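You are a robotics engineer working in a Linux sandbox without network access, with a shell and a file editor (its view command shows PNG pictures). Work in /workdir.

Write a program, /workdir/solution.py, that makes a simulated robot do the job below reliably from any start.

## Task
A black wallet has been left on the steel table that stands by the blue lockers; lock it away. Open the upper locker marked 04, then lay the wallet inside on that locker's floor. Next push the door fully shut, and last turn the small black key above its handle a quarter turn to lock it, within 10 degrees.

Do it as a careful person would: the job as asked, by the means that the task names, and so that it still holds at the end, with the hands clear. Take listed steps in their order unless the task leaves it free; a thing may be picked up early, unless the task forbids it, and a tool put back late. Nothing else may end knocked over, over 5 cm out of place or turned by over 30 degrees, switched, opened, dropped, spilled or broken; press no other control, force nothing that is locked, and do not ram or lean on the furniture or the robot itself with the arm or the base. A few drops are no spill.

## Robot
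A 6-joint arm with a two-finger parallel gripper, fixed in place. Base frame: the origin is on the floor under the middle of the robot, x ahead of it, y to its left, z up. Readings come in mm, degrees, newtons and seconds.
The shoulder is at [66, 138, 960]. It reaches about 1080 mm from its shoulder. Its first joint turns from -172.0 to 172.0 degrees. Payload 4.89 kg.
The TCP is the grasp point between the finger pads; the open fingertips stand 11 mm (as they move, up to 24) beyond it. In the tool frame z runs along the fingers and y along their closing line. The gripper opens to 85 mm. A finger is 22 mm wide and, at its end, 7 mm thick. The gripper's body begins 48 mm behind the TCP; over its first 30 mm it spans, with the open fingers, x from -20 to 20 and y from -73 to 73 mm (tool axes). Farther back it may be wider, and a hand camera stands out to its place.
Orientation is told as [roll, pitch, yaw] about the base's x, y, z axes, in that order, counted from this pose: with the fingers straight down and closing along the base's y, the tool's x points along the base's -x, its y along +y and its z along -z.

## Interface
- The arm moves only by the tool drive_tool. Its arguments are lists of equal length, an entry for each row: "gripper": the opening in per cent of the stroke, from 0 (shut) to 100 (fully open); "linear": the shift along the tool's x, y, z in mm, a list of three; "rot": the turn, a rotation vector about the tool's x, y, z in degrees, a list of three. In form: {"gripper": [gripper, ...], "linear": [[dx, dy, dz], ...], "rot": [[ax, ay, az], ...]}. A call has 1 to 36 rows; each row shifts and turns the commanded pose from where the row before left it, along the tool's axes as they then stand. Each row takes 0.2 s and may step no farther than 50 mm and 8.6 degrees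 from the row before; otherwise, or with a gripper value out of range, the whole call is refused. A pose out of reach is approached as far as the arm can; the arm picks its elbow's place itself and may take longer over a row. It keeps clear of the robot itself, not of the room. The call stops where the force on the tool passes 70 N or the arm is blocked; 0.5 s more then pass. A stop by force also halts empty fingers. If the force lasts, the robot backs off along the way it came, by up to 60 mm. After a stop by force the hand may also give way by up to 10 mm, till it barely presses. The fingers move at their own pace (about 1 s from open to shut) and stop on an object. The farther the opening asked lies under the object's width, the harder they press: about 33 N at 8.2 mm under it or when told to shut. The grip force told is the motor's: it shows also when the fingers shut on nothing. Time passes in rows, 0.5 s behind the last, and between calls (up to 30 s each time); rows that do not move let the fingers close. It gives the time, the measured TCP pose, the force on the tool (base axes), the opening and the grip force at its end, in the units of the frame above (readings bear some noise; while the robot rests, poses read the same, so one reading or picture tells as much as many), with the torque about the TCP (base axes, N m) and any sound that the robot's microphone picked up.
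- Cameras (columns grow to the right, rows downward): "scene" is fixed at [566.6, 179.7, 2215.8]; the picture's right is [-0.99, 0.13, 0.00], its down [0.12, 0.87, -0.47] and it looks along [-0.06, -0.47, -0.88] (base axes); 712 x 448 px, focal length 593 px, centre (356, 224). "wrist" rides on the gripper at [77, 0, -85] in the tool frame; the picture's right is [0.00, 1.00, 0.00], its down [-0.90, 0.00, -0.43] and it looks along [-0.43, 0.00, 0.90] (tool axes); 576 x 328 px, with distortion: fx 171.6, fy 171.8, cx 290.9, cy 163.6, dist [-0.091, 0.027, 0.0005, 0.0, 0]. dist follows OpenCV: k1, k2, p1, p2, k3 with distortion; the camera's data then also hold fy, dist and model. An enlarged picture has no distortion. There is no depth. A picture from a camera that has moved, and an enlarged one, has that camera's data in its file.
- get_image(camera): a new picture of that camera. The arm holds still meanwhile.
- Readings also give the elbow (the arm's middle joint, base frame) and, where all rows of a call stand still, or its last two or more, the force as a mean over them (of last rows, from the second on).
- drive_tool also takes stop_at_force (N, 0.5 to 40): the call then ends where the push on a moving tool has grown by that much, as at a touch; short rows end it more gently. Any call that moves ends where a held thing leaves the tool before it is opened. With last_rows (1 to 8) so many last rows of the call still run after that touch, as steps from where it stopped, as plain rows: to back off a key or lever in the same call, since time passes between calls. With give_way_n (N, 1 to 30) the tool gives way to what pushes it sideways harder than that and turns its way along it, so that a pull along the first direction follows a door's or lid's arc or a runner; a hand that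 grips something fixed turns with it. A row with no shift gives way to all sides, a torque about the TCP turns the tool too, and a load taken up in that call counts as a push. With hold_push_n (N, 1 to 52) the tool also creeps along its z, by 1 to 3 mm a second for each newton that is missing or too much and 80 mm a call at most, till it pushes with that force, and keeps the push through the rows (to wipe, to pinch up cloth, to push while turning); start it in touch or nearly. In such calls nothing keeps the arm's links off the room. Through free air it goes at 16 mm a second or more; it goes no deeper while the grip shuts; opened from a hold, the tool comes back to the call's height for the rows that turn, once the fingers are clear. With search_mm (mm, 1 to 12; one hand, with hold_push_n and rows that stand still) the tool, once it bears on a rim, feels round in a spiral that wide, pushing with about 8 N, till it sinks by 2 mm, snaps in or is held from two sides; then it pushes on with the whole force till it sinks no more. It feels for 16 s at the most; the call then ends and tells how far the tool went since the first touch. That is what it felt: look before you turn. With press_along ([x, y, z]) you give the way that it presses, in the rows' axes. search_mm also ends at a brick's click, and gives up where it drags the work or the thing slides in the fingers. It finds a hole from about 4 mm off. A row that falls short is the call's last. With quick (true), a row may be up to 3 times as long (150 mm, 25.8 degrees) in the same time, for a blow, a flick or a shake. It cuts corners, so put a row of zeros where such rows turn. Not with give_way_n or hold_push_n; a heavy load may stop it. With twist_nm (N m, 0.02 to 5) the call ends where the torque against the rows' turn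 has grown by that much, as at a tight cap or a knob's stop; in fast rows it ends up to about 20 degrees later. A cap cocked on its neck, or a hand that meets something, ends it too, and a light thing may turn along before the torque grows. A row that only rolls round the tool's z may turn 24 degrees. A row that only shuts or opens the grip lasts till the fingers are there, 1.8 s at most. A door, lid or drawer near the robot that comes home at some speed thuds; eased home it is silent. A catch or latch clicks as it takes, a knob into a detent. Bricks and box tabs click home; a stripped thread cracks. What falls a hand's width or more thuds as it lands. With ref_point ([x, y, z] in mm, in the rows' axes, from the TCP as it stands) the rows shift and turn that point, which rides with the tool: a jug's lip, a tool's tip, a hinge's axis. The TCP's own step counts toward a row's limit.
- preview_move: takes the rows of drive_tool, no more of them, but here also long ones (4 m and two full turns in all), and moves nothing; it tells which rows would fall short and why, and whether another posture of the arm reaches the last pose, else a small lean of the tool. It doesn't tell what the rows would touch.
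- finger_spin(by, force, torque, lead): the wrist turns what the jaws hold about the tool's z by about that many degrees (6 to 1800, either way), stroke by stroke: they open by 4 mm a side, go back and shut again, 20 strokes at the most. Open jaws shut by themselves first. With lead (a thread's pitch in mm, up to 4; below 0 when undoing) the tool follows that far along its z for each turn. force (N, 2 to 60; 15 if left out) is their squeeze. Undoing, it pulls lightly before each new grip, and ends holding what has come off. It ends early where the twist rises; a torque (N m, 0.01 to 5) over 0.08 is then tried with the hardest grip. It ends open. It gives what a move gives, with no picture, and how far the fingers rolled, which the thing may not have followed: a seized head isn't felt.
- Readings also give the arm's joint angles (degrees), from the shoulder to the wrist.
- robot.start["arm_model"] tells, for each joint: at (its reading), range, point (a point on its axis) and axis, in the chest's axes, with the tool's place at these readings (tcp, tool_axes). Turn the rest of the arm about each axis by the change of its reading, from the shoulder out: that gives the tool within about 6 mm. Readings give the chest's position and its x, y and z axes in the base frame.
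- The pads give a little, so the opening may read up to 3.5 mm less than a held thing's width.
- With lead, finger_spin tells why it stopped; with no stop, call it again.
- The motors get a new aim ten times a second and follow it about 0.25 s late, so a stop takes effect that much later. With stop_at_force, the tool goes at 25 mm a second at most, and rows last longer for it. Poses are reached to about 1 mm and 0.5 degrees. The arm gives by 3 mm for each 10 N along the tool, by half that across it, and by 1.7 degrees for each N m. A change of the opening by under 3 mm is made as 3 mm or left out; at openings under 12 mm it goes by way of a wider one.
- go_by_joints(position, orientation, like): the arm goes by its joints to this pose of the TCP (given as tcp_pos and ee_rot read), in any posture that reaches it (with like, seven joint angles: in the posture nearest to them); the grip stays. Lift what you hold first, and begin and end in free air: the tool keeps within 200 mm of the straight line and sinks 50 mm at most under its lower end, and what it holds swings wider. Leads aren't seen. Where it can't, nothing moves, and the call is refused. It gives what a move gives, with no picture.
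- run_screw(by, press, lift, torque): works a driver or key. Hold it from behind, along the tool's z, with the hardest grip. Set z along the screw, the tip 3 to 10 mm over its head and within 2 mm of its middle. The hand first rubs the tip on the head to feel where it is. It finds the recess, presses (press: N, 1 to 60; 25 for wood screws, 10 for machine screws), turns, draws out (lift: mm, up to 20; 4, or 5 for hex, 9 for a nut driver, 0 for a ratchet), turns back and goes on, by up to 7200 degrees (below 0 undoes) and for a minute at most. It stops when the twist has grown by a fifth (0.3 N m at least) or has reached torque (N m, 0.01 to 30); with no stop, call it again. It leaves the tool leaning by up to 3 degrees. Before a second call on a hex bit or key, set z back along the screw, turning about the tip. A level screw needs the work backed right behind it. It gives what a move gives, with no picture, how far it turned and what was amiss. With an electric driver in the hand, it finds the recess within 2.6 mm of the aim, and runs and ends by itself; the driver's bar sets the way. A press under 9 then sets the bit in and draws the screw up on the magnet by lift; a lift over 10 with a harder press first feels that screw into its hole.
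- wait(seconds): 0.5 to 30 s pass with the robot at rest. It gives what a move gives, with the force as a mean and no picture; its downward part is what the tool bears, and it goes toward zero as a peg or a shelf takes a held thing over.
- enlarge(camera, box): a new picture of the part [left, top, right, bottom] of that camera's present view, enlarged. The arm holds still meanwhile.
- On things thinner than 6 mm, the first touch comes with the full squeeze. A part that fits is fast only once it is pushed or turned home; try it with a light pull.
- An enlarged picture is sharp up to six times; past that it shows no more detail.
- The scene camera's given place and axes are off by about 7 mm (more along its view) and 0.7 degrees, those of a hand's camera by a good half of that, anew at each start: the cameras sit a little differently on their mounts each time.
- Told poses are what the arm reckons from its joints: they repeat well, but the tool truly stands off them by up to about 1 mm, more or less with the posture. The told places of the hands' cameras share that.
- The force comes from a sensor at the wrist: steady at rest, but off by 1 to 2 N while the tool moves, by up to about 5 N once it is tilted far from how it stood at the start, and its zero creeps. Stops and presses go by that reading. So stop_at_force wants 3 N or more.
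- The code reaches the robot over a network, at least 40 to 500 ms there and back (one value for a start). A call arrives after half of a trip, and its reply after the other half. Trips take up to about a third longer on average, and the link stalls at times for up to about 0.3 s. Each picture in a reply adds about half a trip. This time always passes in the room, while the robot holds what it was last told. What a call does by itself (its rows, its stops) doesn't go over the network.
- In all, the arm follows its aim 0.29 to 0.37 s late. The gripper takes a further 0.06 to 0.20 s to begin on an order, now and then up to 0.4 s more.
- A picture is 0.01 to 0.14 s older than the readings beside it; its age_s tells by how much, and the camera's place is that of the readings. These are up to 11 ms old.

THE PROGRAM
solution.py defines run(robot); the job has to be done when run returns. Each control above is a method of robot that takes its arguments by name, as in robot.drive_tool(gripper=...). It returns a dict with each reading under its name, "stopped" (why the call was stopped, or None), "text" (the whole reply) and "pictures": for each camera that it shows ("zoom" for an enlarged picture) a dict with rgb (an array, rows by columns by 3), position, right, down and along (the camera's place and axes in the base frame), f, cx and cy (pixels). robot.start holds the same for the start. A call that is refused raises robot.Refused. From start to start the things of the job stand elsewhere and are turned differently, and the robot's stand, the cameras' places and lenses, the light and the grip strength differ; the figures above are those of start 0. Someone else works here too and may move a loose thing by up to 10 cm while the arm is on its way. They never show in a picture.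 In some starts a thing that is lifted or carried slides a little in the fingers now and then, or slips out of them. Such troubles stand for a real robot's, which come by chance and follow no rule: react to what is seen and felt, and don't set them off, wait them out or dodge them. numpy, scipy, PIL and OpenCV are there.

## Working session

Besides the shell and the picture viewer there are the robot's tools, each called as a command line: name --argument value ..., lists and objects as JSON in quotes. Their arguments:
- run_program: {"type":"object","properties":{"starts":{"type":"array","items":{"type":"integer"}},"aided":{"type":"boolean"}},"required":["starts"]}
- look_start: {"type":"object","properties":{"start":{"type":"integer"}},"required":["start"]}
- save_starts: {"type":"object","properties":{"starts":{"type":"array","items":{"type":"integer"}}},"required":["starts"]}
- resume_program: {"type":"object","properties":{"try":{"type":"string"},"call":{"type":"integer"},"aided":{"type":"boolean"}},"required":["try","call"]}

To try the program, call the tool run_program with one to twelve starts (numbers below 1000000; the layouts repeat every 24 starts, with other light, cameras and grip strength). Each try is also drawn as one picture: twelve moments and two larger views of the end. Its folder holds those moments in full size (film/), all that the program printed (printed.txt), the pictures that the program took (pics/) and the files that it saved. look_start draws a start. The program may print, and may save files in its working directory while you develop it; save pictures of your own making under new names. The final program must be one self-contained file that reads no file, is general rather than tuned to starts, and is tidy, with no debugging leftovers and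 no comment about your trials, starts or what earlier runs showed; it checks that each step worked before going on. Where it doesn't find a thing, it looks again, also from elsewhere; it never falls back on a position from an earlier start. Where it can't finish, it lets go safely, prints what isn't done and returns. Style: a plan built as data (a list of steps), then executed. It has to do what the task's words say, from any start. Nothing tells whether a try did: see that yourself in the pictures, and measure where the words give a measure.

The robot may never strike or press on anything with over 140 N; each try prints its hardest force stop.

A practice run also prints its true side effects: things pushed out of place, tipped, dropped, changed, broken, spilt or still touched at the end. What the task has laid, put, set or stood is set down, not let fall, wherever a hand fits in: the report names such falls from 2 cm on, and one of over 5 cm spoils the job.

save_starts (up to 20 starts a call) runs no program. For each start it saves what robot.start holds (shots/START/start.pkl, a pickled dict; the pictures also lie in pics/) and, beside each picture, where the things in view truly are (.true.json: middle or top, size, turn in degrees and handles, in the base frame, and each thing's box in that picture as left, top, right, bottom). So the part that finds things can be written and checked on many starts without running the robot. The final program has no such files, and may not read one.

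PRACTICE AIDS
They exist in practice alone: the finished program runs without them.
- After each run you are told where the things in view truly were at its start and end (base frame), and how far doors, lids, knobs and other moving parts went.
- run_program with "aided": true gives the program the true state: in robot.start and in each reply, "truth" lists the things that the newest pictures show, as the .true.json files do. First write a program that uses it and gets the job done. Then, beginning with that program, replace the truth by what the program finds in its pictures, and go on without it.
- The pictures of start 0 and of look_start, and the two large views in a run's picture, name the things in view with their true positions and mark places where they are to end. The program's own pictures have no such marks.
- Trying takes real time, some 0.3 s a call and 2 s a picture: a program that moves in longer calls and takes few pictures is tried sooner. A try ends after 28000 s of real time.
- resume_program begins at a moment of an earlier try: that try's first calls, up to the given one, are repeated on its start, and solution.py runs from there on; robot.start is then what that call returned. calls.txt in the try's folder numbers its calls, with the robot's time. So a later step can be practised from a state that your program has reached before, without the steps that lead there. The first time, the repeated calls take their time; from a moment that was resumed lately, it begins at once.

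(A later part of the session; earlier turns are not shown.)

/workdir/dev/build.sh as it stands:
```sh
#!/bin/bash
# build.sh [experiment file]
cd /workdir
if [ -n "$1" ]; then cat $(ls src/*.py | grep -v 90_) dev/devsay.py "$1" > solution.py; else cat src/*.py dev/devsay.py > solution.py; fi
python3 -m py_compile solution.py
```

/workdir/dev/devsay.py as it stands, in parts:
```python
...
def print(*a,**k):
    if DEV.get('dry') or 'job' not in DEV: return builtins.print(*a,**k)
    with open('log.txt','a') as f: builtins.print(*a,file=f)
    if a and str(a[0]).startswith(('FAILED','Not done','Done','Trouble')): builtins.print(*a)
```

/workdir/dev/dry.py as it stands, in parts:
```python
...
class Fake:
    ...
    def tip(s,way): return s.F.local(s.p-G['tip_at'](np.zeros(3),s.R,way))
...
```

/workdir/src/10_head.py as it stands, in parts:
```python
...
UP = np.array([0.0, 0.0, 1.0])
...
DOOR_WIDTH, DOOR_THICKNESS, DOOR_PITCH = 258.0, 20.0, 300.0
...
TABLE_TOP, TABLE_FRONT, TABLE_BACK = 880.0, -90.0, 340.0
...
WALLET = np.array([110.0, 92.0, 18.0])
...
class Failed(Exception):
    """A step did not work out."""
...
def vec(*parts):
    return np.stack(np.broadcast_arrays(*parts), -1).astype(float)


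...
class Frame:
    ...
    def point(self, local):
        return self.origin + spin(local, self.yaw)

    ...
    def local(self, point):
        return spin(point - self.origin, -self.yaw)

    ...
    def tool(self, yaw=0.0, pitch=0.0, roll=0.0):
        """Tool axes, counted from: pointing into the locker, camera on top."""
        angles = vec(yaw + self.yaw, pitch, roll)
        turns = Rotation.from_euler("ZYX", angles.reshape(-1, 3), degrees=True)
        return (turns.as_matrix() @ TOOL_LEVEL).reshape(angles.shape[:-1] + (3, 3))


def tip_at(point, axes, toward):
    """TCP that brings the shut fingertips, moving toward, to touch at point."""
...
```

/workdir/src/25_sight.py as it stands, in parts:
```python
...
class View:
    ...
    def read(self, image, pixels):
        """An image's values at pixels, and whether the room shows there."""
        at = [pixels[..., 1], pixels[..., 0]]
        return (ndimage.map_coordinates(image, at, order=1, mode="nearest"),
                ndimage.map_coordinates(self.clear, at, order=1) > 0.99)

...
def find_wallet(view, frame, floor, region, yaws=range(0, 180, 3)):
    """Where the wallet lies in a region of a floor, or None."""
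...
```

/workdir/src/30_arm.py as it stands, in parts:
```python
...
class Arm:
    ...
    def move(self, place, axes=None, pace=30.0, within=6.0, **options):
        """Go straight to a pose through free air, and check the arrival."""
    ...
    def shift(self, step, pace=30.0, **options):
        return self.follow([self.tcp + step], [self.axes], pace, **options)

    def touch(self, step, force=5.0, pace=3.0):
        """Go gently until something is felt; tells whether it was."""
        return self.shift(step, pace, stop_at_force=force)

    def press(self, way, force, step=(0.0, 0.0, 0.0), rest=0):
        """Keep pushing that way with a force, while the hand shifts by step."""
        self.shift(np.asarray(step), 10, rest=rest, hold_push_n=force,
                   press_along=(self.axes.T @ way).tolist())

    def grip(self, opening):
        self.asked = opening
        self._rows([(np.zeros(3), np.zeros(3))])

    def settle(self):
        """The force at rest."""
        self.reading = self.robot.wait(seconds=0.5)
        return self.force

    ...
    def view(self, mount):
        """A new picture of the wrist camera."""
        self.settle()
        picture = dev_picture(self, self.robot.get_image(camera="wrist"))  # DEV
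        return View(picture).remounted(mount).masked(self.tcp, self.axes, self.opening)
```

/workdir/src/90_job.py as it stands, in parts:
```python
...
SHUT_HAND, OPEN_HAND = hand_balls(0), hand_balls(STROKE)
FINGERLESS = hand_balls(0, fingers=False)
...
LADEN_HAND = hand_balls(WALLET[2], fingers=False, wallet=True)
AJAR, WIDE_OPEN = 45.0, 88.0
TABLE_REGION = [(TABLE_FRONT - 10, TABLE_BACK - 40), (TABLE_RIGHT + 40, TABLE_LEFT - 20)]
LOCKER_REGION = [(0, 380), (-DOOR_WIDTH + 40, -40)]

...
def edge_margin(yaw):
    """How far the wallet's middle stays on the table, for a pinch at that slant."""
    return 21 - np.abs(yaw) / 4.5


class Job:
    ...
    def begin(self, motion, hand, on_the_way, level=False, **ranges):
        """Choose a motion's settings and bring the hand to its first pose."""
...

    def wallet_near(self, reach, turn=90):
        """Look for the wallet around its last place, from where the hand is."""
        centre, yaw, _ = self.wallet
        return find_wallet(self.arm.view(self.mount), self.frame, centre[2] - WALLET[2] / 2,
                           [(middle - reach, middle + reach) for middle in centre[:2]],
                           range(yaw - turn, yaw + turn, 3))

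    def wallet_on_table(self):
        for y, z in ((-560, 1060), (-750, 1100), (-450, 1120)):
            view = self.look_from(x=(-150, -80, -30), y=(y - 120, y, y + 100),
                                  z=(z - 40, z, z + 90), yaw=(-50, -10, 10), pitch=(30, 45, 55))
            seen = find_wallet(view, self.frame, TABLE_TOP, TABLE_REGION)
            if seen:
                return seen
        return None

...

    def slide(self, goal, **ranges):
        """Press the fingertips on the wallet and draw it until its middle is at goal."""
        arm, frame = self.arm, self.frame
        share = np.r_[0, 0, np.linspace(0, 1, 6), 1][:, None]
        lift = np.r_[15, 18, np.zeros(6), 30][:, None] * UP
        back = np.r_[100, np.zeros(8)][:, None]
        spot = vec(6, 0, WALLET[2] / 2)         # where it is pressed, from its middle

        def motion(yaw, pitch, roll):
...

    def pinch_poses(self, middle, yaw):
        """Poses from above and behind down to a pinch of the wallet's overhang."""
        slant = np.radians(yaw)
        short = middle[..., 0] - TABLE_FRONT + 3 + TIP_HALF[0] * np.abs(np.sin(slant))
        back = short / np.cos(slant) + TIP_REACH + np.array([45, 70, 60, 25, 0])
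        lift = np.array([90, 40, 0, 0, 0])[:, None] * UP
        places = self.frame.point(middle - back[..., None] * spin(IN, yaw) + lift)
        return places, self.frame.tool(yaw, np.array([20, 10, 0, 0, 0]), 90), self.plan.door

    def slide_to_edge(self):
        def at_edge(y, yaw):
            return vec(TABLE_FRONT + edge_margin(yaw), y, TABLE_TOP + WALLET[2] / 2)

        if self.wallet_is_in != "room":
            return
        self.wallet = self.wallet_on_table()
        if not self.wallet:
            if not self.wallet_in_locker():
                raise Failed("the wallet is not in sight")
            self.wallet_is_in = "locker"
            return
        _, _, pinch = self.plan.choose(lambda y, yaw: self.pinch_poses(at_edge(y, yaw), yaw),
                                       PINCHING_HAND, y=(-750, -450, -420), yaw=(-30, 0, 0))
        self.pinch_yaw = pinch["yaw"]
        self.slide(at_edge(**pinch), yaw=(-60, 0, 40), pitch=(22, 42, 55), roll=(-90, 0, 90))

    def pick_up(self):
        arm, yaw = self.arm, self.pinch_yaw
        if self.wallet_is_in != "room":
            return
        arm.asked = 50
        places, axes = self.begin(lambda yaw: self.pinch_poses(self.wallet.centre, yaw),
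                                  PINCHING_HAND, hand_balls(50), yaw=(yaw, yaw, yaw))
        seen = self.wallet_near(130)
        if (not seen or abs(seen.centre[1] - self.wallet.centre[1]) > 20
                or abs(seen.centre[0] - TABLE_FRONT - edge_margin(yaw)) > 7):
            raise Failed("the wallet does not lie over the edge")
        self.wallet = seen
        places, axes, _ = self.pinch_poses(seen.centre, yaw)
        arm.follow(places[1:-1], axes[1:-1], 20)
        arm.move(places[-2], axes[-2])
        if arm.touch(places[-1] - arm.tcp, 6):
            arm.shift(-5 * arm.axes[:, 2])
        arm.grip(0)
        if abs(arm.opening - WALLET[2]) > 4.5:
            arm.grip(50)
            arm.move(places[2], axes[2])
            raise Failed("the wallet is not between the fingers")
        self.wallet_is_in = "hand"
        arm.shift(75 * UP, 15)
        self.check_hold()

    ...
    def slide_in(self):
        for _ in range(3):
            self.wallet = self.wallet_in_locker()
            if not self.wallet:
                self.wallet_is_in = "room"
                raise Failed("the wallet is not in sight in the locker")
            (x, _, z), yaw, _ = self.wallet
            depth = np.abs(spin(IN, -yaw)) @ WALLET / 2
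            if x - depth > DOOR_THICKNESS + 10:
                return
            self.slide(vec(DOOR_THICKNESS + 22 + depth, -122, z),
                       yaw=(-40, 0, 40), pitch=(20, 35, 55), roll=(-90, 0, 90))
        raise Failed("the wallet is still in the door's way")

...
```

```bash
cd /workdir; sed -n '/## slide the wallet over/,/## set the wallet/p' runs/014_start1/log.txt | cut -c1-150; cat dev/lib.py; cat dev/mont.py
```

```text
## slide the wallet over the table's edge
   choose x=-80 y=-560 z=1060 yaw=-10 pitch=45 room 47 self q [-65.0, 8.0, 96.0, -45.0, -55.0, -45.0]
   route 2 37 room 14 ends 14 47
  95.5 p[-72.8, -560.2, 1070.1] e[-12.8, 41.7, 0.0] F[1.1, -0.1, -0.8] T[-0.05, -0.01, -0.01] o85.1/0 q[-64, 6, 98, -41, -54, -40]  
  96.6 p[-79.6, -558.8, 1058.9] e[-10.0, 45.2, -0.1] F[1.6, -0.4, -0.7] T[-0.01, -0.1, -0.02] o85.1/0 q[-64, 8, 97, -45, -55, -45]  
  97.7 p[-78.3, -559.0, 1060.1] e[-10.0, 44.8, -0.1] F[0.8, -0.2, -0.9] T[-0.01, 0.01, -0.02] o85.1/0 q[-65, 8, 97, -45, -55, -45]  
   WALLET view7 0.65 [171.0, -657.5, 889.0] 12 0.75 true ([169.2, -657.3, 889.0], 12, 0)
   choose y=-750 yaw=-30 room 29 stand q [-84.0, 10.0, 116.0, 4.0, -40.0, 64.0]
  103.5 p[-78.2, -559.0, 1060.2] e[-10.0, 44.8, -0.1] F[0.9, 0.0, -1.4] T[-0.06, 0.06, -0.01] o0.0/18 q[-65, 8, 97, -45, -55, -45]  mean force: [0.99,
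   choose yaw=-30 pitch=32 roll=-44 room 30 nozzle ball-1 at1 q [-44.0, 23.0, 89.0, -11.0, -79.0, -51.0]
   route 2 7 room 47 ends 47 49
  106.5 p[96.2, -603.9, 988.9] e[-30.1, 32.3, -43.8] F[0.5, -0.6, -0.6] T[-0.01, 0.07, -0.0] o0.0/17 q[-44, 24, 88, -11, -79, -51]  
  107.6 p[94.9, -604.8, 990.1] e[-30.1, 32.2, -43.7] F[0.5, -0.5, -1.1] T[-0.07, 0.09, -0.02] o0.0/18 q[-44, 23, 89, -11, -78, -51]  
   WALLET view8 0.73 [172.0, -657.0, 889.0] 12 0.79 true ([169.2, -657.3, 889.0], 12, 0)
  112.2 p[169.5, -646.6, 939.2] e[-30.1, 32.2, -43.7] F[0.5, -0.2, -1.2] T[-0.1, 0.09, -0.04] o0.0/18 q[-42, 37, 75, -11, -80, -50]  
  116.8 p[168.6, -646.9, 919.8] e[-30.2, 32.1, -43.8] F[0.6, -0.2, 0.4] T[-0.01, -0.03, -0.03] o0.0/18 q[-42, 38, 76, -8, -80, -50] {'stop_at_force': 
   WALLET view9 0.58 [173.5, -655.5, 889.0] 12 0.71 true ([169.2, -657.3, 889.0], 12, 0)
  124.8 p[-60.5, -736.7, 919.4] e[-30.2, 31.9, -44.2] F[3.4, 1.7, 5.3] T[-0.17, -0.01, -0.02] o0.0/18 q[-69, 25, 99, -5, -58, -67] {'hold_push_n': np.
   WALLET view10 0.70 [-25.0, -731.4, 889.0] 0 0.80 true ([-25.0, -730.8, 889.0], 180, 0)
  128.8 p[-92.4, -747.7, 919.5] e[-30.2, 31.9, -44.2] F[4.1, 0.6, 5.1] T[-0.09, 0.01, -0.01] o0.0/19 q[-74, 24, 100, -6, -54, -71] {'hold_push_n': np.
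   WALLET view11 0.71 [-51.4, -749.1, 889.0] -12 0.81 true ([-52.0, -747.7, 889.0], 168, 0)
  132.6 p[-117.0, -748.5, 917.1] e[-30.3, 32.1, -44.0] F[1.5, 1.1, 0.1] T[-0.17, -0.08, -0.02] o0.0/18 q[-77, 23, 102, -6, -52, -73] {'hold_push_n': n
   WALLET view12 0.59 [-61.7, -753.5, 889.0] -15 0.63 true ([-73.0, -748.7, 892.0], 167, 9)
  136.1 p[-130.8, -745.4, 913.8] e[-30.3, 32.2, -44.1] F[1.0, 0.3, 0.3] T[-0.05, -0.08, 0.0] o0.0/18 q[-79, 23, 104, -6, -51, -75] {'hold_push_n': np.
   WALLET view13 0.56 [-62.7, -757.5, 889.0] -18 0.58 true ([-79.0, -750.7, 892.0], 162, 12)
  139.7 p[-131.1, -745.1, 943.8] e[-30.4, 32.3, -44.1] F[0.3, -0.7, -1.3] T[-0.06, 0.14, -0.01] o0.0/18 q[-79, 20, 102, -11, -51, -75]  
## pick up the wallet
   choose yaw=-30 room 29 stand q [-84.0, 10.0, 116.0, 4.0, -40.0, 64.0]
   route 3 29 room 14 ends 14 60
  147.4 p[-155.9, -701.9, 978.7] e[-29.7, 19.7, 89.9] F[0.8, -0.3, 0.0] T[0.0, 0.02, -0.04] o49.9/0 q[-84, 10, 117, 5, -40, 64]  
  148.5 p[-156.4, -702.1, 979.3] e[-30.0, 20.2, 90.2] F[0.5, -0.3, -0.6] T[0.09, 0.0, -0.03] o49.9/0 q[-84, 10, 116, 4, -40, 65]  
   WALLET view14 0.70 [-74.2, -750.0, 889.0] -18 0.79 true ([-77.0, -750.7, 889.0], 163, 0)
  154.0 p[-138.8, -710.7, 888.3] e[-29.5, -0.1, 90.1] F[0.3, 0.0, -0.2] T[0.05, -0.0, -0.04] o49.9/0 q[-84, 25, 131, 66, -36, 90]  
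  155.1 p[-139.0, -710.9, 889.7] e[-30.0, -0.1, 90.0] F[0.6, 0.3, -0.5] T[0.1, 0.07, -0.06] o49.9/0 q[-84, 25, 131, 66, -36, 90]  
  157.8 p[-117.5, -723.8, 888.3] e[-30.0, -0.1, 90.0] F[1.4, 0.1, -0.5] T[0.13, 0.09, -0.05] o49.9/0 q[-80, 26, 127, 64, -40, 90] {'stop_at_force': 6}
  159.5 p[-117.6, -723.7, 888.3] e[-30.0, -0.1, 90.0] F[0.6, 1.0, -0.3] T[0.07, 0.13, -0.08] o17.2/24 q[-80, 26, 127, 64, -40, 90]  mean force: [0.97,
  161.6 p[-117.7, -723.6, 963.3] e[-30.0, 0.0, 90.0] F[1.0, -0.1, -2.3] T[0.2, 0.05, -0.03] o17.2/24 q[-80, 16, 125, 51, -40, 90]  
   CHECK view15 o17.2 held [0.5, 0.1, 49.7] ([-77.0, -749.7, 963.0], 163, 0) key 0.0
## set the wallet on the locker's floor
import sys,glob,json,pickle,time; sys.path.insert(0,'/workdir/dev')
import numpy as np,cv2
import tools
src=''.join(open(f).read() for f in sorted(glob.glob('/workdir/src/*.py')))+open('/workdir/dev/devsay.py').read()
exec(compile(src,'src','exec'),globals())
def tframe(s):
    F,_=tools.truth(s); return Frame(F.o[0],F.o[1],45*round(F.yaw/45))
CAMR=np.array([[0,1,0],[-.903,0,-.4298],[-.4298,0,.903]]).T
def wview(pic,opening):
    A=np.stack([pic[k] for k in('right','down','along')],1)@CAMR.T
    return View(pic).masked(pic['position']-A@[77,0,-85],A,opening)
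def ferr(F,T,at=(0,-226,0)):
    return np.round(np.r_[(T.local(F.point(np.array(at,float)))-at)[:2],F.yaw-T.yaw],2)
def dev_wallet(*a): pass
import sys,cv2,numpy as np
out=sys.argv[1]; cols=int(sys.argv[2]); w=int(sys.argv[3]); fs=sys.argv[4:]
h=int(w*0.63); ims=[]
for f in fs:
    im=cv2.imread(f); s=min(w/im.shape[1],h/im.shape[0]); im=cv2.resize(im,None,fx=s,fy=s,interpolation=cv2.INTER_AREA if s<1 else cv2.INTER_CUBIC)
    c=np.zeros((h,w,3),np.uint8); c[:im.shape[0],:im.shape[1]]=im[:h,:w]
    cv2.putText(c,'/'.join([f.split('/')[-3] if f.count('/')>1 else '',f.split('/')[-1]]),(4,14),0,.45,(0,255,255),1); ims.append(c)
while len(ims)%cols: ims.append(np.zeros((h,w,3),np.uint8))
cv2.imwrite(out,np.vstack([np.hstack(ims[i:i+cols]) for i in range(0,len(ims),cols)]))
```

```bash
cd /workdir; cat > dev/slip.py <<'EOF'
import re,sys,ast
import numpy as np
for d in sys.argv[1:]:
    L=open(d+'/log.txt').read().split('\n'); prev=None; out=[]
    for i,l in enumerate(L[:-1]):
        m=re.match(r'\s+([\d.]+) p(\[.*?\]) e(\[.*?\]) F(\[.*?\])',l)
        w=re.match(r'\s+WALLET view(\d+) ([\d.-]+) (\[.*?\]) (-?\d+) ([\d.-]+) true (.*)',L[i+1])
        if m and w and ('hold_push' in l or 'stop_at_force' in l):
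            p=np.array(ast.literal_eval(m[2])); t=ast.literal_eval(w[6]); c=np.array(t[0] if t else ast.literal_eval(w[3])); F=ast.literal_eval(m[4])
            if 'hold_push' in l and prev is not None:
                out.append('%.0f/%.0f(Fz%.0f)'%(np.linalg.norm((p-c-prev[0]+prev[1])[:2]),np.linalg.norm((p-prev[0])[:2]),F[2]))
            else: out.append('| e%s'%np.round(ast.literal_eval(m[3])).astype(int).tolist())
            prev=p,c
    print(d.split('/')[-1],' '.join(out))
EOF
python3 dev/slip.py runs/013_* runs/014_*
```

```text
013_start0 | e[0, 42, 0] 6/313(Fz5) 1/25(Fz4) | e[13, 21, -14] 1/69(Fz6) 0/22(Fz6)
013_start2 | e[-6, 31, 4] 4/311(Fz8) 1/25(Fz6) | e[18, 21, -15] 1/53(Fz9) 1/21(Fz9)
013_start7 | e[-21, 33, 2] 6/249(Fz5) 0/21(Fz5) 0/4(Fz5) 1/2(Fz5) | e[0, 35, 0] 1/72(Fz5) 0/21(Fz5)
014_start1 | e[-30, 32, -44] 39/246(Fz5) 8/34(Fz5) 4/25(Fz0) 9/14(Fz0) | e[7, 28, 4] 1/60(Fz2) 0/19(Fz6)
014_start20 | e[-11, 32, -6] 1/314(Fz3) 1/22(Fz2) | e[19, 21, -12] 2/50(Fz2) 0/21(Fz2)
014_start3 | e[0, 42, 0] 1/105(Fz7) 1/21(Fz6) | e[10, 24, 1] 0/66(Fz5) 1/24(Fz6)
014_start5 | e[-17, 42, -2] 2/154(Fz8) 1/23(Fz8) | e[8, 25, 4] 1/72(Fz8) 1/21(Fz8) 0/6(Fz8) 0/4(Fz8)
014_start6 | e[-5, 42, 1] 5/270(Fz10) 0/25(Fz9) | e[0, 35, 0] 0/58(Fz9) 1/21(Fz9)
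014_start9 | e[-6, 40, -42] 10/266(Fz7) 0/31(Fz6) | e[10, 23, -2] 1/77(Fz6) 0/19(Fz6) 1/3(Fz6) 1/3(Fz6)
```

```bash
cd /workdir; cat dev/dry.py; python3 - <<'EOF'
import re
p='src/90_job.py'; s=open(p).read()
a=s.index('    def slide(self, goal'); b=s.index('    def pinch_poses')
new='''    def hover(self, goal, **ranges):
        """Bring the shut hand over the wallet, turned so that it can slide it to goal."""
        share = np.r_[0, 0, np.linspace(0, 1, 6), 1][:, None]
        lift = np.r_[15, 18, np.zeros(6), 30][:, None] * UP
        back = np.r_[100, np.zeros(8)][:, None]

        def motion(yaw, pitch, roll):
            axes = self.frame.tool(yaw + 0 * share[:, 0], pitch, roll)
            tips = self.frame.point(self.wallet.centre * (1 - share) + goal * share + PRESS_SPOT)
            return tip_at(tips + lift, axes, -UP) - back * axes[..., 2], axes, self.plan.door

        self.arm.grip(0)
        for _ in range(4):
            self.begin(motion, FINGERLESS, SHUT_HAND, roll=(-18, 0, 18), **ranges)
            if self.follow_wallet(130) < 12:
                return
        raise Failed("the wallet does not stay in one place")

    def slide(self, goal):
        """Press the fingertips on the wallet and draw it, in strokes, until it is at goal."""
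        arm, frame = self.arm, self.frame
        push = max(7 + arm.settle()[2], 1)
        try:
            for _ in range(14):
                spot, way = self.wallet.centre + PRESS_SPOT, goal - self.wallet.centre
                length = np.linalg.norm(way)
                if length < 4:
                    return
                if np.linalg.norm(frame.local(arm.tip(-UP)) - spot) > 12:
                    arm.shift(15 * UP)
                    arm.move(tip_at(frame.point(spot + 15 * UP), arm.axes, -UP))
                    if not arm.touch(-22 * UP, 4, 2):
                        raise Failed("the fingertips missed the wallet")
                else:
                    way *= min(length - 20, 110) / length if length > 35 else 1
                    arm.press(-UP, push, frame.way(way))
                    self.wallet = self.wallet._replace(centre=self.wallet.centre + way)
                self.follow_wallet(45, 45)
            raise Failed("the wallet does not follow the fingertips")
        finally:
            arm.shift(30 * UP)

'''
s=s[:a]+new+s[b:]
a=s.index('    def wallet_near('); b=s.index('    def wallet_on_table')
s=s[:a]+'''    def follow_wallet(self, reach, turn=90):
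        """Find the wallet again around its last place; gives how far off that it lies."""
        centre, yaw, _ = self.wallet
        seen = find_wallet(self.arm.view(self.mount), self.frame, centre[2] - WALLET[2] / 2,
                           [(middle - reach, middle + reach) for middle in centre[:2]],
                           range(yaw - turn, yaw + turn, 3))
        if not seen:
            raise Failed("the wallet is no longer there")
        self.wallet = seen
        return np.linalg.norm(seen.centre - centre)

'''+s[b:]
s=s.replace('''        self.slide(at_edge(**pinch), yaw=(-60, 0, 40), pitch=(22, 42, 55), roll=(-90, 0, 90))
''','''        self.hover(at_edge(**pinch), yaw=(-60, 0, 40), pitch=(22, 42, 55))
        self.slide(at_edge(**pinch))
''')
s=s.replace('''            self.slide(vec(DOOR_THICKNESS + 22 + depth, -122, z),
                       yaw=(-40, 0, 40), pitch=(20, 35, 55), roll=(-90, 0, 90))
''','''            goal = vec(DOOR_THICKNESS + 22 + depth, -122, z)
            self.hover(goal, yaw=(-40, 0, 40), pitch=(20, 35, 55))
            self.slide(goal)
''')
s=s.replace('''        seen = self.wallet_near(130)
        if (not seen or abs(seen.centre[1] - self.wallet.centre[1]) > 20
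                or abs(seen.centre[0] - TABLE_FRONT - edge_margin(yaw)) > 7):
            raise Failed("the wallet does not lie over the edge")
        self.wallet = seen
        places, axes, _ = self.pinch_poses(seen.centre, yaw)
''','''        moved = self.follow_wallet(130)
        if moved > 25 or self.wallet.centre[0] - TABLE_FRONT > edge_margin(yaw) + 8:
            raise Failed("the wallet does not lie over the edge")
        places, axes, _ = self.pinch_poses(self.wallet.centre, yaw)
''')
s=s.replace('''AJAR, WIDE_OPEN = 45.0, 88.0
''','''AJAR, WIDE_OPEN = 45.0, 88.0
PRESS_SPOT = np.array([8.0, 0.0, WALLET[2] / 2])    # on the wallet, from its middle
''')
open(p,'w').write(s)
EOF
bash dev/build.sh
```

```text
# kinematic dry run of the job on saved starts, vision replaced by the fake's state
import sys,time,io,contextlib; sys.path.insert(0,'/workdir/dev')
import numpy as np,pickle,json
from scipy.spatial.transform import Rotation
from scipy.optimize import least_squares
G={}; exec(compile(open('/workdir/solution.py').read(),'solution.py','exec'),G)
class Fake:
    class Refused(Exception): pass
    def __init__(s,n,seed):
        s.start=pickle.load(open(f'/workdir/shots/{n}/start.pkl','rb')); s.things=json.load(open(f'/workdir/shots/{n}/pics/000_scene.true.json'))['things']
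        s.start['truth']=s.things; s.r=dict(s.start); s.K=G['Kinematics'](s.start); s.q=np.array(s.start['joint angles'])[s.K.JOINTS]
        f=s.K.forward(s.q); s.p,s.R=f['tcp'][0],f['axes'][0]; s.rows=0; s.hold=None; s.o=85.
        F=G['dev_frame'](s.start); rng=s.rng=np.random.default_rng(seed*100+n); s.F=G['Frame'](*(np.r_[F.origin[:2],F.yaw]+rng.normal(size=3)*[1,1,.2]))
        w=[t for t in s.things if t['name']=='wallet'][0]; s.w=s.F.local(np.array(w['centre'],float)); s.yaw=rng.uniform(0,180)
        if seed: s.w[:2]=np.clip(s.w[:2]+rng.uniform(-70,70,2),[-30,-900],[275,-390])
        G['find_lockers']=lambda v:(s.F,1); G['fit_lockers']=lambda *a:(s.F,np.zeros(6),500); G['door_angle']=lambda v,f,e:e
        G['find_wallet']=lambda v,f,fl,*a: G['Sighting'](s.w.copy(),int(s.yaw),1) if abs(s.w[2]-9-fl)<3 else None
        G['DEV']['dry']=1
    def out(s,stop=None):
        q=s.K.inverse(s.p,s.R)
        if s.q[4]>0:
            def e(x):
                f=s.K.forward(x); return np.r_[f['tcp'][0]-s.p,200*(f['axes'][0]-s.R).ravel()]
            q=least_squares(e,s.q).x
        s.q=q
        if s.hold is not None: s.w=s.F.local(s.p+s.R@s.hold)
        s.r.update(tcp_pos=s.p.copy(),ee_rot=Rotation.from_matrix(s.R@G['TOOL_DOWN']).as_euler('xyz',degrees=True),stopped=stop,text='',opening=s.o); s.r['joint angles']=np.insert(s.q,2,0)
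        return dict(s.r)
    def tip(s,way): return s.F.local(s.p-G['tip_at'](np.zeros(3),s.R,way))
    def drive_tool(s,gripper,linear,rot,**k):
        p0=s.p.copy(); stop=None; UP=G['UP']; IN=s.F.way(G['IN'])
        for l,r in zip(linear,rot):
            assert np.linalg.norm(l)<=50 and np.linalg.norm(r)<=8.6
            d=s.R@l; s.p=s.p+d; s.R=s.R@Rotation.from_rotvec(r,degrees=True).as_matrix(); s.rows+=1
            if s.q[4]>0: s.out()
            if 'stop_at_force' in k:
                if d[2]<-.9*np.linalg.norm(d):
                    gap=(s.p[2]-(944 if s.p[2]>925 else 889)) if s.hold is not None else s.tip(-UP)[2]-s.w[2]-9
                    if gap<0: s.p=s.p-gap*UP; stop='touch'; break
                elif s.p[2]>960 and s.tip(IN)[0]>0: s.p=s.p-s.tip(IN)[0]*IN; stop='touch'; break
        if 'hold_push_n' in k and k['hold_push_n']<10: s.w=s.w+s.F.local(s.p)-s.F.local(p0)
        g=gripper[-1]*.85; L=s.F.local(s.p)
        if g>0: s.o=g; s.hold=None
        elif s.o not in(11,4,17) and s.o>0:
            s.o=0
            if abs(s.R[2,1])>.99 and np.linalg.norm(L-s.w)<70 and abs(L[2]-889)<3: s.hold=s.R.T@(s.F.point(s.w)-s.p); s.o=17
            if np.linalg.norm(L-G['HANDLE'])<8: s.o=11
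            if np.linalg.norm(L-G['KEY'])<14: s.o=4
        return s.out(stop)
    def go_by_joints(s,position,orientation,like):
        s.q=np.array(like)[s.K.JOINTS]; f=s.K.forward(s.q); s.p,s.R=f['tcp'][0],f['axes'][0]; return s.out()
    def wait(s,**k): return s.out()
    get_image=enlarge=wait
if __name__=='__main__':
    verbose=sys.argv[1]=='v'; seed=int(sys.argv[2])
    for n in map(int,sys.argv[3:]):
        b=io.StringIO(); t=time.time(); f=Fake(n,seed); w0=f.w.round()
        with contextlib.redirect_stdout(b): G['run'](f)
        L=b.getvalue().split('\n'); open(f'/tmp/dry{n}.txt','w').write(b.getvalue())
        print('=====',n,'%.0fs'%(time.time()-t),f.rows,'rows',w0[:2],[l for l in L if 'FAILED' in l or 'Not done' in l or 'Trouble' in l])
        cur=''
        for l in L:
            if l.startswith('##'): cur=l[3:25]
            if 'choose' in l and (verbose or float(l.split('room ')[1].split()[0])<17): print('  ',cur,l[9:].split(' q ')[0])
            if 'route' in l and (verbose or float(l.split('room ')[1].split()[0])<min(14,min(map(float,l.split()[-2:]))-4)+100*(min(map(float,l.split()[-2:]))<0) or int(l.split()[2])>80): print('  ',cur,l.strip())
```

```bash
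cd /workdir; (timeout 560 python3 dev/dry.py q 1 0 1 2 3 4 5 6 > /tmp/a.txt 2>&1 &  timeout 560 python3 dev/dry.py q 1 7 9 12 16 17 20 21 > /tmp/b.txt 2>&1; wait); cat /tmp/a.txt /tmp/b.txt | cut -c1-150
```

```text
===== 0 11s 590 rows [ 149. -732.] []
===== 1 25s 671 rows [ 142. -595.] []
===== 2 12s 603 rows [ 243. -587.] []
===== 3 15s 623 rows [  96. -740.] []
===== 4 12s 585 rows [ 107. -538.] []
===== 5 13s 583 rows [ -11. -645.] []
===== 6 19s 685 rows [ 149. -569.] []
===== 7 13s 605 rows [ 156. -651.] []
===== 9 11s 601 rows [ 149. -685.] []
===== 12 13s 582 rows [  38. -627.] []
===== 16 12s 582 rows [   7. -548.] []
===== 17 14s 604 rows [ 153. -590.] []
===== 20 12s 614 rows [ 225. -587.] []
===== 21 13s 591 rows [ 137. -621.] []
```

run_program --starts '[97,100,104,106,107,108,109,110,111,112,113,117]' --aided true

```text
start 97: the program ran to its end; ended at 316 s after 142 calls; force stops 0; side effects: none; picture: runs/015_start97/film.png
truly, at the start (base frame, mm): top right locker door middle [588.0, 139.0, 1357.0], turned to 0.0 degrees (shut 0.0, open 105.0); wallet middle [751.0, -388.0, 889.0], turned 12.0 degrees; top right locker key middle [584.0, 42.0, 1437.0], turned to 0.0 degrees (shut 90.0, open 0.0); top left locker door middle [588.0, 439.0, 1357.0], turned to 0.0 degrees (shut 0.0, open 105.0)
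truly, at the end (base frame, mm): top right locker door middle [588.0, 139.0, 1357.0], turned to 0.0 degrees (shut 0.0, open 105.0); top right locker key middle [584.0, 36.0, 1442.0], turned to 90.0 degrees (shut 90.0, open 0.0); top left locker key middle [584.0, 342.0, 1437.0], turned to 0.0 degrees (shut 90.0, open 0.0); top left locker door middle [588.0, 439.0, 1357.0], turned to 0.0 degrees (shut 0.0, open 105.0)
truly, parts that move: top right locker door turns from 0 (shut) to 105 (open) degrees: 0 at the start, 0 to 86.4 on the way, 0 at the end; top right locker key turns from 90 (shut) to 0 (open) degrees: 0 at the start, 0 to 90 on the way, 90 at the end; top left locker door turns from 0 (shut) to 105 (open) degrees: 0 at the start, 0 to 0 on the way, 0 at the end; top left locker key turns from 90 (shut) to 0 (open) degrees: 0 at the start, 0 to 0 on the way, 0 at the end; spotting table spray button slides from 0 (shut) to 4 (open) mm: -0 at the start, -0 to -0 on the way, -0 at the end; bottom right locker key turns from 90 (shut) to 0 (open) degrees: 0 at the start, 0 to 0 on the way, 0 at the end; bottom left locker key turns from 90 (shut) to 0 (open) degrees: 0 at the start, 0 to 0 on the way, 0 at the end
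Done: the wallet is locked in locker 04.

start 100: the program ran to its end; ended at 259 s after 132 calls; force stops 0; side effects: none; picture: runs/015_start100/film.png
truly, at the start (base frame, mm): top right locker door middle [656.0, -317.0, 1357.0], turned to 0.0 degrees (shut 0.0, open 105.0); wallet middle [423.0, -714.0, 889.0], turned -42.0 degrees; top right locker key middle [584.0, -383.0, 1437.0], turned to 0.0 degrees (shut 90.0, open 0.0); top left locker door middle [868.0, -105.0, 1357.0], turned to 0.0 degrees (shut 0.0, open 105.0); top left locker key middle [796.0, -171.0, 1437.0], turned to 0.0 degrees (shut 90.0, open 0.0)
truly, at the end (base frame, mm): top right locker door middle [656.0, -317.0, 1357.0], turned to 0.0 degrees (shut 0.0, open 105.0); top right locker key middle [580.0, -387.0, 1442.0], turned to 90.0 degrees (shut 90.0, open 0.0); top left locker key middle [796.0, -171.0, 1437.0], turned to 0.0 degrees (shut 90.0, open 0.0); top left locker door middle [868.0, -105.0, 1357.0], turned to 0.0 degrees (shut 0.0, open 105.0)
truly, parts that move: top right locker door turns from 0 (shut) to 105 (open) degrees: 0 at the start, 0 to 86.6 on the way, 0 at the end; top right locker key turns from 90 (shut) to 0 (open) degrees: 0 at the start, 0 to 90 on the way, 90 at the end; top left locker door turns from 0 (shut) to 105 (open) degrees: 0 at the start, 0 to 0 on the way, 0 at the end; top left locker key turns from 90 (shut) to 0 (open) degrees: 0 at the start, 0 to 0 on the way, 0 at the end; spotting table spray button slides from 0 (shut) to 4 (open) mm: -0 at the start, -0 to -0 on the way, -0 at the end; bottom right locker key turns from 90 (shut) to 0 (open) degrees: 0 at the start, 0 to 0 on the way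, 0 at the end; bottom left locker key turns from 90 (shut) to 0 (open) degrees: 0 at the start, 0 to 0 on the way, 0 at the end
Done: the wallet is locked in locker 04.

start 104: the program ran to its end; ended at 277 s after 130 calls; force stops 0; side effects: none; picture: runs/015_start104/film.png
truly, at the start (base frame, mm): top right locker door middle [588.0, 39.0, 1357.0], turned to 0.0 degrees (shut 0.0, open 105.0); wallet middle [768.0, -408.0, 889.0], turned 89.0 degrees; top right locker key middle [584.0, -58.0, 1437.0], turned to 0.0 degrees (shut 90.0, open 0.0); top left locker door middle [588.0, 339.0, 1357.0], turned to 0.0 degrees (shut 0.0, open 105.0)
truly, at the end (base frame, mm): top right locker door middle [588.0, 39.0, 1357.0], turned to 0.0 degrees (shut 0.0, open 105.0); top right locker key middle [584.0, -64.0, 1442.0], turned to 90.0 degrees (shut 90.0, open 0.0); top left locker key middle [584.0, 242.0, 1437.0], turned to 0.0 degrees (shut 90.0, open 0.0); top left locker door middle [588.0, 339.0, 1357.0], turned to 0.0 degrees (shut 0.0, open 105.0)
truly, parts that move: top right locker door turns from 0 (shut) to 105 (open) degrees: 0 at the start, 0 to 87 on the way, 0 at the end; top right locker key turns from 90 (shut) to 0 (open) degrees: 0 at the start, 0 to 90 on the way, 90 at the end; top left locker door turns from 0 (shut) to 105 (open) degrees: 0 at the start, 0 to 0 on the way, 0 at the end; top left locker key turns from 90 (shut) to 0 (open) degrees: 0 at the start, 0 to 0 on the way, 0 at the end; spotting table spray button slides from 0 (shut) to 4 (open) mm: -0 at the start, -0 to -0 on the way, -0 at the end; bottom right locker key turns from 90 (shut) to 0 (open) degrees: 0 at the start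, 0 to 0 on the way, 0 at the end; bottom left locker key turns from 90 (shut) to 0 (open) degrees: 0 at the start, 0 to 0 on the way, 0 at the end
Done: the wallet is locked in locker 04.

start 106: the program ran to its end; ended at 129 s after 66 calls; force stops 0; side effects: none; picture: runs/015_start106/film.png
truly, at the start (base frame, mm): top right locker door middle [656.0, -317.0, 1357.0], turned to 0.0 degrees (shut 0.0, open 105.0); wallet middle [323.0, -742.0, 889.0], turned -94.0 degrees; top right locker key middle [584.0, -383.0, 1437.0], turned to 0.0 degrees (shut 90.0, open 0.0); top left locker door middle [868.0, -105.0, 1357.0], turned to 0.0 degrees (shut 0.0, open 105.0); top left locker key middle [796.0, -171.0, 1437.0], turned to 0.0 degrees (shut 90.0, open 0.0)
truly, at the end (base frame, mm): top right locker door middle [656.0, -317.0, 1357.0], turned to 0.0 degrees (shut 0.0, open 105.0); wallet middle [323.0, -742.0, 889.0], turned -94.0 degrees; top right locker key middle [584.0, -383.0, 1437.0], turned to 0.0 degrees (shut 90.0, open 0.0); top left locker key middle [796.0, -171.0, 1437.0], turned to 0.0 degrees (shut 90.0, open 0.0); top left locker door middle [868.0, -105.0, 1357.0], turned to 0.0 degrees (shut 0.0, open 105.0)
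truly, parts that move: top right locker door turns from 0 (shut) to 105 (open) degrees: 0 at the start, 0 to 0 on the way, 0 at the end; top right locker key turns from 90 (shut) to 0 (open) degrees: 0 at the start, 0 to 0 on the way, 0 at the end; top left locker door turns from 0 (shut) to 105 (open) degrees: 0 at the start, 0 to 0 on the way, 0 at the end; top left locker key turns from 90 (shut) to 0 (open) degrees: 0 at the start, 0 to 0 on the way, 0 at the end
Trouble with 'measure the doors': the door is not felt where it was seen.
Trouble with 'measure the doors': the door is not felt where it was seen.
Trouble with 'measure the doors': the door is not felt where it was seen.
Trouble with 'measure the doors': the door is not felt where it was seen.
Not done: measure the doors; pull door 04 ajar; swing the door wide open; slide the wallet over the table's edge; pick up the wallet; set the wallet on the locker's floor; slide the wallet in; push the door shut; turn the key.

start 107: the program ran to its end; ended at 281 s after 133 calls; force stops 0; side effects: none; picture: runs/015_start107/film.png
truly, at the start (base frame, mm): top right locker door middle [691.0, -352.0, 1357.0], turned to 0.0 degrees (shut 0.0, open 105.0); wallet middle [266.0, -800.0, 889.0], turned -180.0 degrees; top right locker key middle [619.0, -419.0, 1437.0], turned to 0.0 degrees (shut 90.0, open 0.0)
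truly, at the end (base frame, mm): top right locker door middle [691.0, -352.0, 1357.0], turned to 0.0 degrees (shut 0.0, open 105.0); top right locker key middle [615.0, -423.0, 1442.0], turned to 90.0 degrees (shut 90.0, open 0.0); top left locker key middle [832.0, -206.0, 1437.0], turned to 0.0 degrees (shut 90.0, open 0.0); top left locker door middle [903.0, -140.0, 1357.0], turned to 0.0 degrees (shut 0.0, open 105.0)
truly, parts that move: top right locker door turns from 0 (shut) to 105 (open) degrees: 0 at the start, 0 to 86.4 on the way, 0 at the end; top right locker key turns from 90 (shut) to 0 (open) degrees: 0 at the start, 0 to 90 on the way, 90 at the end; top left locker key turns from 90 (shut) to 0 (open) degrees: 0 at the start, 0 to 0 on the way, 0 at the end; top left locker door turns from 0 (shut) to 105 (open) degrees: 0 at the start, 0 to 0 on the way, 0 at the end; spotting table spray button slides from 0 (shut) to 4 (open) mm: -0 at the start, -0 to -0 on the way, -0 at the end; bottom right locker key turns from 90 (shut) to 0 (open) degrees: 0 at the start, 0 to 0 on the way, 0 at the end; bottom left locker key turns from 90 (shut) to 0 (open) degrees: 0 at the start, 0 to 0 on the way, 0 at the end
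Done: the wallet is locked in locker 04.

start 108: the program ran to its end; ended at 301 s after 153 calls; force stops 0; side effects: none; picture: runs/015_start108/film.png
truly, at the start (base frame, mm): top right locker door middle [688.0, 239.0, 1357.0], turned to 0.0 degrees (shut 0.0, open 105.0); wallet middle [775.0, -258.0, 889.0], turned -147.0 degrees; top right locker key middle [684.0, 142.0, 1437.0], turned to 0.0 degrees (shut 90.0, open 0.0); top left locker key middle [684.0, 442.0, 1437.0], turned to 0.0 degrees (shut 90.0, open 0.0)
truly, at the end (base frame, mm): top right locker door middle [688.0, 239.0, 1357.0], turned to 0.0 degrees (shut 0.0, open 105.0); top right locker key middle [684.0, 136.0, 1442.0], turned to 90.0 degrees (shut 90.0, open 0.0); top left locker key middle [684.0, 442.0, 1437.0], turned to 0.0 degrees (shut 90.0, open 0.0); top left locker door middle [688.0, 539.0, 1357.0], turned to 0.0 degrees (shut 0.0, open 105.0)
truly, parts that move: top right locker door turns from 0 (shut) to 105 (open) degrees: 0 at the start, 0 to 86.4 on the way, 0 at the end; top right locker key turns from 90 (shut) to 0 (open) degrees: 0 at the start, 0 to 90 on the way, 90 at the end; top left locker key turns from 90 (shut) to 0 (open) degrees: 0 at the start, 0 to 0 on the way, 0 at the end; top left locker door turns from 0 (shut) to 105 (open) degrees: 0 at the start, 0 to 0 on the way, 0 at the end; spotting table spray button slides from 0 (shut) to 4 (open) mm: -0 at the start, -0 to -0 on the way, -0 at the end; bottom right locker key turns from 90 (shut) to 0 (open) degrees: 0 at the start, 0 to 0 on the way, 0 at the end; bottom left locker key turns from 90 (shut) to 0 (open) degrees: 0 at the start, 0 to 0 on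 the way, 0 at the end
Trouble with 'slide the wallet over the table's edge': the wallet is no longer there.
Done: the wallet is locked in locker 04.

start 109: the program ran to its end; ended at 256 s after 125 calls; force stops 0; side effects: none; picture: runs/015_start109/film.png
truly, at the start (base frame, mm): top right locker door middle [620.0, -352.0, 1357.0], turned to 0.0 degrees (shut 0.0, open 105.0); wallet middle [429.0, -718.0, 889.0], turned -37.0 degrees; top right locker key middle [549.0, -419.0, 1437.0], turned to 0.0 degrees (shut 90.0, open 0.0); top left locker door middle [832.0, -140.0, 1357.0], turned to 0.0 degrees (shut 0.0, open 105.0); top left locker key middle [761.0, -206.0, 1437.0], turned to 0.0 degrees (shut 90.0, open 0.0)
truly, at the end (base frame, mm): top right locker door middle [620.0, -352.0, 1357.0], turned to 0.0 degrees (shut 0.0, open 105.0); top right locker key middle [545.0, -423.0, 1442.0], turned to 90.0 degrees (shut 90.0, open 0.0); top left locker key middle [761.0, -206.0, 1437.0], turned to 0.0 degrees (shut 90.0, open 0.0); top left locker door middle [832.0, -140.0, 1357.0], turned to 0.0 degrees (shut 0.0, open 105.0)
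truly, parts that move: top right locker door turns from 0 (shut) to 105 (open) degrees: 0 at the start, 0 to 86.6 on the way, 0 at the end; top right locker key turns from 90 (shut) to 0 (open) degrees: 0 at the start, 0 to 90 on the way, 90 at the end; top left locker door turns from 0 (shut) to 105 (open) degrees: 0 at the start, 0 to 0 on the way, 0 at the end; top left locker key turns from 90 (shut) to 0 (open) degrees: 0 at the start, 0 to 0 on the way, 0 at the end; bottom right locker key turns from 90 (shut) to 0 (open) degrees: 0 at the start, 0 to 0 on the way, 0 at the end; bottom left locker key turns from 90 (shut) to 0 (open) degrees: 0 at the start, 0 to 0 on the way, 0 at the end
Done: the wallet is locked in locker 04.

start 110: the program ran to its end; ended at 121 s after 66 calls; force stops 0; side effects: none; picture: runs/015_start110/film.png
truly, at the start (base frame, mm): top right locker door middle [620.0, -352.0, 1357.0], turned to 0.0 degrees (shut 0.0, open 105.0); wallet middle [272.0, -698.0, 889.0], turned -106.0 degrees; top right locker key middle [549.0, -419.0, 1437.0], turned to 0.0 degrees (shut 90.0, open 0.0); top left locker door middle [832.0, -140.0, 1357.0], turned to 0.0 degrees (shut 0.0, open 105.0); top left locker key middle [761.0, -206.0, 1437.0], turned to 0.0 degrees (shut 90.0, open 0.0)
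truly, at the end (base frame, mm): top right locker door middle [620.0, -352.0, 1357.0], turned to 0.0 degrees (shut 0.0, open 105.0); wallet middle [272.0, -698.0, 889.0], turned -106.0 degrees; top right locker key middle [549.0, -419.0, 1437.0], turned to 0.0 degrees (shut 90.0, open 0.0); top left locker key middle [761.0, -206.0, 1437.0], turned to 0.0 degrees (shut 90.0, open 0.0); top left locker door middle [832.0, -140.0, 1357.0], turned to 0.0 degrees (shut 0.0, open 105.0)
truly, parts that move: top right locker door turns from 0 (shut) to 105 (open) degrees: 0 at the start, 0 to 0 on the way, 0 at the end; top right locker key turns from 90 (shut) to 0 (open) degrees: 0 at the start, 0 to 0 on the way, 0 at the end; top left locker door turns from 0 (shut) to 105 (open) degrees: 0 at the start, 0 to 0 on the way, 0 at the end; top left locker key turns from 90 (shut) to 0 (open) degrees: 0 at the start, 0 to 0 on the way, 0 at the end
Trouble with 'measure the doors': the door is not felt where it was seen.
Trouble with 'measure the doors': the door is not felt where it was seen.
Trouble with 'measure the doors': the door is not felt where it was seen.
Trouble with 'measure the doors': the door is not felt where it was seen.
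Not done: measure the doors; pull door 04 ajar; swing the door wide open; slide the wallet over the table's edge; pick up the wallet; set the wallet on the locker's floor; slide the wallet in; push the door shut; turn the key.

start 111: the program ran to its end; ended at 266 s after 125 calls; force stops 0; side effects: none; picture: runs/015_start111/film.png
truly, at the start (base frame, mm): top right locker door middle [656.0, -317.0, 1357.0], turned to 0.0 degrees (shut 0.0, open 105.0); wallet middle [336.0, -681.0, 889.0], turned 132.0 degrees; top right locker key middle [584.0, -383.0, 1437.0], turned to 0.0 degrees (shut 90.0, open 0.0); top left locker door middle [868.0, -105.0, 1357.0], turned to 0.0 degrees (shut 0.0, open 105.0); top left locker key middle [796.0, -171.0, 1437.0], turned to 0.0 degrees (shut 90.0, open 0.0)
truly, at the end (base frame, mm): top right locker door middle [656.0, -317.0, 1357.0], turned to 0.0 degrees (shut 0.0, open 105.0); top right locker key middle [580.0, -387.0, 1442.0], turned to 90.0 degrees (shut 90.0, open 0.0); top left locker key middle [796.0, -171.0, 1437.0], turned to 0.0 degrees (shut 90.0, open 0.0); top left locker door middle [868.0, -105.0, 1357.0], turned to 0.0 degrees (shut 0.0, open 105.0)
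truly, parts that move: top right locker door turns from 0 (shut) to 105 (open) degrees: 0 at the start, 0 to 86.9 on the way, 0 at the end; top right locker key turns from 90 (shut) to 0 (open) degrees: 0 at the start, 0 to 90 on the way, 90 at the end; top left locker door turns from 0 (shut) to 105 (open) degrees: 0 at the start, 0 to 0 on the way, 0 at the end; top left locker key turns from 90 (shut) to 0 (open) degrees: 0 at the start, 0 to 0 on the way, 0 at the end; spotting table spray button slides from 0 (shut) to 4 (open) mm: -0 at the start, -0 to -0 on the way, -0 at the end; bottom right locker key turns from 90 (shut) to 0 (open) degrees: 0 at the start, 0 to 0 on the way, 0 at the end; bottom left locker key turns from 90 (shut) to 0 (open) degrees: 0 at the start, 0 to 0 on the way, 0 at the end
Done: the wallet is locked in locker 04.

start 112: the program ran to its end; ended at 253 s after 125 calls; force stops 0; side effects: none; picture: runs/015_start112/film.png
truly, at the start (base frame, mm): top right locker door middle [656.0, -388.0, 1357.0], turned to 0.0 degrees (shut 0.0, open 105.0); wallet middle [349.0, -694.0, 889.0], turned 113.0 degrees; top right locker key middle [584.0, -454.0, 1437.0], turned to 0.0 degrees (shut 90.0, open 0.0)
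truly, at the end (base frame, mm): top right locker door middle [656.0, -388.0, 1357.0], turned to 0.0 degrees (shut 0.0, open 105.0); top right locker key middle [580.0, -458.0, 1442.0], turned to 90.0 degrees (shut 90.0, open 0.0); top left locker key middle [796.0, -242.0, 1437.0], turned to 0.0 degrees (shut 90.0, open 0.0); top left locker door middle [868.0, -176.0, 1357.0], turned to 0.0 degrees (shut 0.0, open 105.0)
truly, parts that move: top right locker door turns from 0 (shut) to 105 (open) degrees: 0 at the start, 0 to 87 on the way, 0 at the end; top right locker key turns from 90 (shut) to 0 (open) degrees: 0 at the start, 0 to 90 on the way, 90 at the end; top left locker key turns from 90 (shut) to 0 (open) degrees: 0 at the start, 0 to 0 on the way, 0 at the end; top left locker door turns from 0 (shut) to 105 (open) degrees: 0 at the start, 0 to 0 on the way, 0 at the end; spotting table spray button slides from 0 (shut) to 4 (open) mm: -0 at the start, -0 to -0 on the way, -0 at the end; bottom right locker key turns from 90 (shut) to 0 (open) degrees: 0 at the start, 0 to 0 on the way, 0 at the end; bottom left locker key turns from 90 (shut) to 0 (open) degrees: 0 at the start, 0 to 0 on the way, 0 at the end
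Done: the wallet is locked in locker 04.

start 113: the program ran to its end; ended at 285 s after 140 calls; force stops 0; side effects: none; picture: runs/015_start113/film.png
truly, at the start (base frame, mm): top right locker door middle [585.0, -388.0, 1357.0], turned to 0.0 degrees (shut 0.0, open 105.0); wallet middle [377.0, -793.0, 889.0], turned 127.0 degrees; top right locker key middle [513.0, -454.0, 1437.0], turned to 0.0 degrees (shut 90.0, open 0.0); top left locker door middle [797.0, -176.0, 1357.0], turned to 0.0 degrees (shut 0.0, open 105.0); top left locker key middle [725.0, -242.0, 1437.0], turned to 0.0 degrees (shut 90.0, open 0.0)
truly, at the end (base frame, mm): top right locker door middle [585.0, -388.0, 1357.0], turned to 0.0 degrees (shut 0.0, open 105.0); top right locker key middle [509.0, -458.0, 1442.0], turned to 90.0 degrees (shut 90.0, open 0.0); top left locker key middle [725.0, -242.0, 1437.0], turned to 0.0 degrees (shut 90.0, open 0.0); top left locker door middle [797.0, -176.0, 1357.0], turned to 0.0 degrees (shut 0.0, open 105.0)
truly, parts that move: top right locker door turns from 0 (shut) to 105 (open) degrees: 0 at the start, 0 to 86.4 on the way, 0 at the end; top right locker key turns from 90 (shut) to 0 (open) degrees: 0 at the start, 0 to 90 on the way, 90 at the end; top left locker door turns from 0 (shut) to 105 (open) degrees: 0 at the start, 0 to 0 on the way, 0 at the end; top left locker key turns from 90 (shut) to 0 (open) degrees: 0 at the start, 0 to 0 on the way, 0 at the end; spotting table spray button slides from 0 (shut) to 4 (open) mm: -0 at the start, -0 to -0 on the way, -0 at the end; bottom right locker key turns from 90 (shut) to 0 (open) degrees: 0 at the start, 0 to 0 on the way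, 0 at the end; bottom left locker key turns from 90 (shut) to 0 (open) degrees: 0 at the start, 0 to 0 on the way, 0 at the end
Done: the wallet is locked in locker 04.

start 117: the program ran to its end; ended at 240 s after 127 calls; force stops 0; side effects: none; picture: runs/015_start117/film.png
truly, at the start (base frame, mm): top right locker door middle [691.0, -282.0, 1357.0], turned to 0.0 degrees (shut 0.0, open 105.0); wallet middle [396.0, -742.0, 889.0], turned -62.0 degrees; top right locker key middle [619.0, -348.0, 1437.0], turned to 0.0 degrees (shut 90.0, open 0.0)
truly, at the end (base frame, mm): top right locker door middle [691.0, -282.0, 1357.0], turned to 0.0 degrees (shut 0.0, open 105.0); top right locker key middle [615.0, -352.0, 1442.0], turned to 90.0 degrees (shut 90.0, open 0.0); top left locker key middle [832.0, -136.0, 1437.0], turned to 0.0 degrees (shut 90.0, open 0.0); top left locker door middle [903.0, -70.0, 1357.0], turned to 0.0 degrees (shut 0.0, open 105.0)
truly, parts that move: top right locker door turns from 0 (shut) to 105 (open) degrees: 0 at the start, 0 to 87 on the way, 0 at the end; top right locker key turns from 90 (shut) to 0 (open) degrees: 0 at the start, 0 to 90 on the way, 90 at the end; top left locker key turns from 90 (shut) to 0 (open) degrees: 0 at the start, 0 to 0 on the way, 0 at the end; top left locker door turns from 0 (shut) to 105 (open) degrees: 0 at the start, 0 to 0 on the way, 0 at the end; spotting table spray button slides from 0 (shut) to 4 (open) mm: -0 at the start, -0 to -0 on the way, -0 at the end; bottom right locker key turns from 90 (shut) to 0 (open) degrees: 0 at the start, 0 to 0 on the way, 0 at the end; bottom left locker key turns from 90 (shut) to 0 (open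) degrees: 0 at the start, 0 to 0 on the way, 0 at the end
Done: the wallet is locked in locker 04.
```

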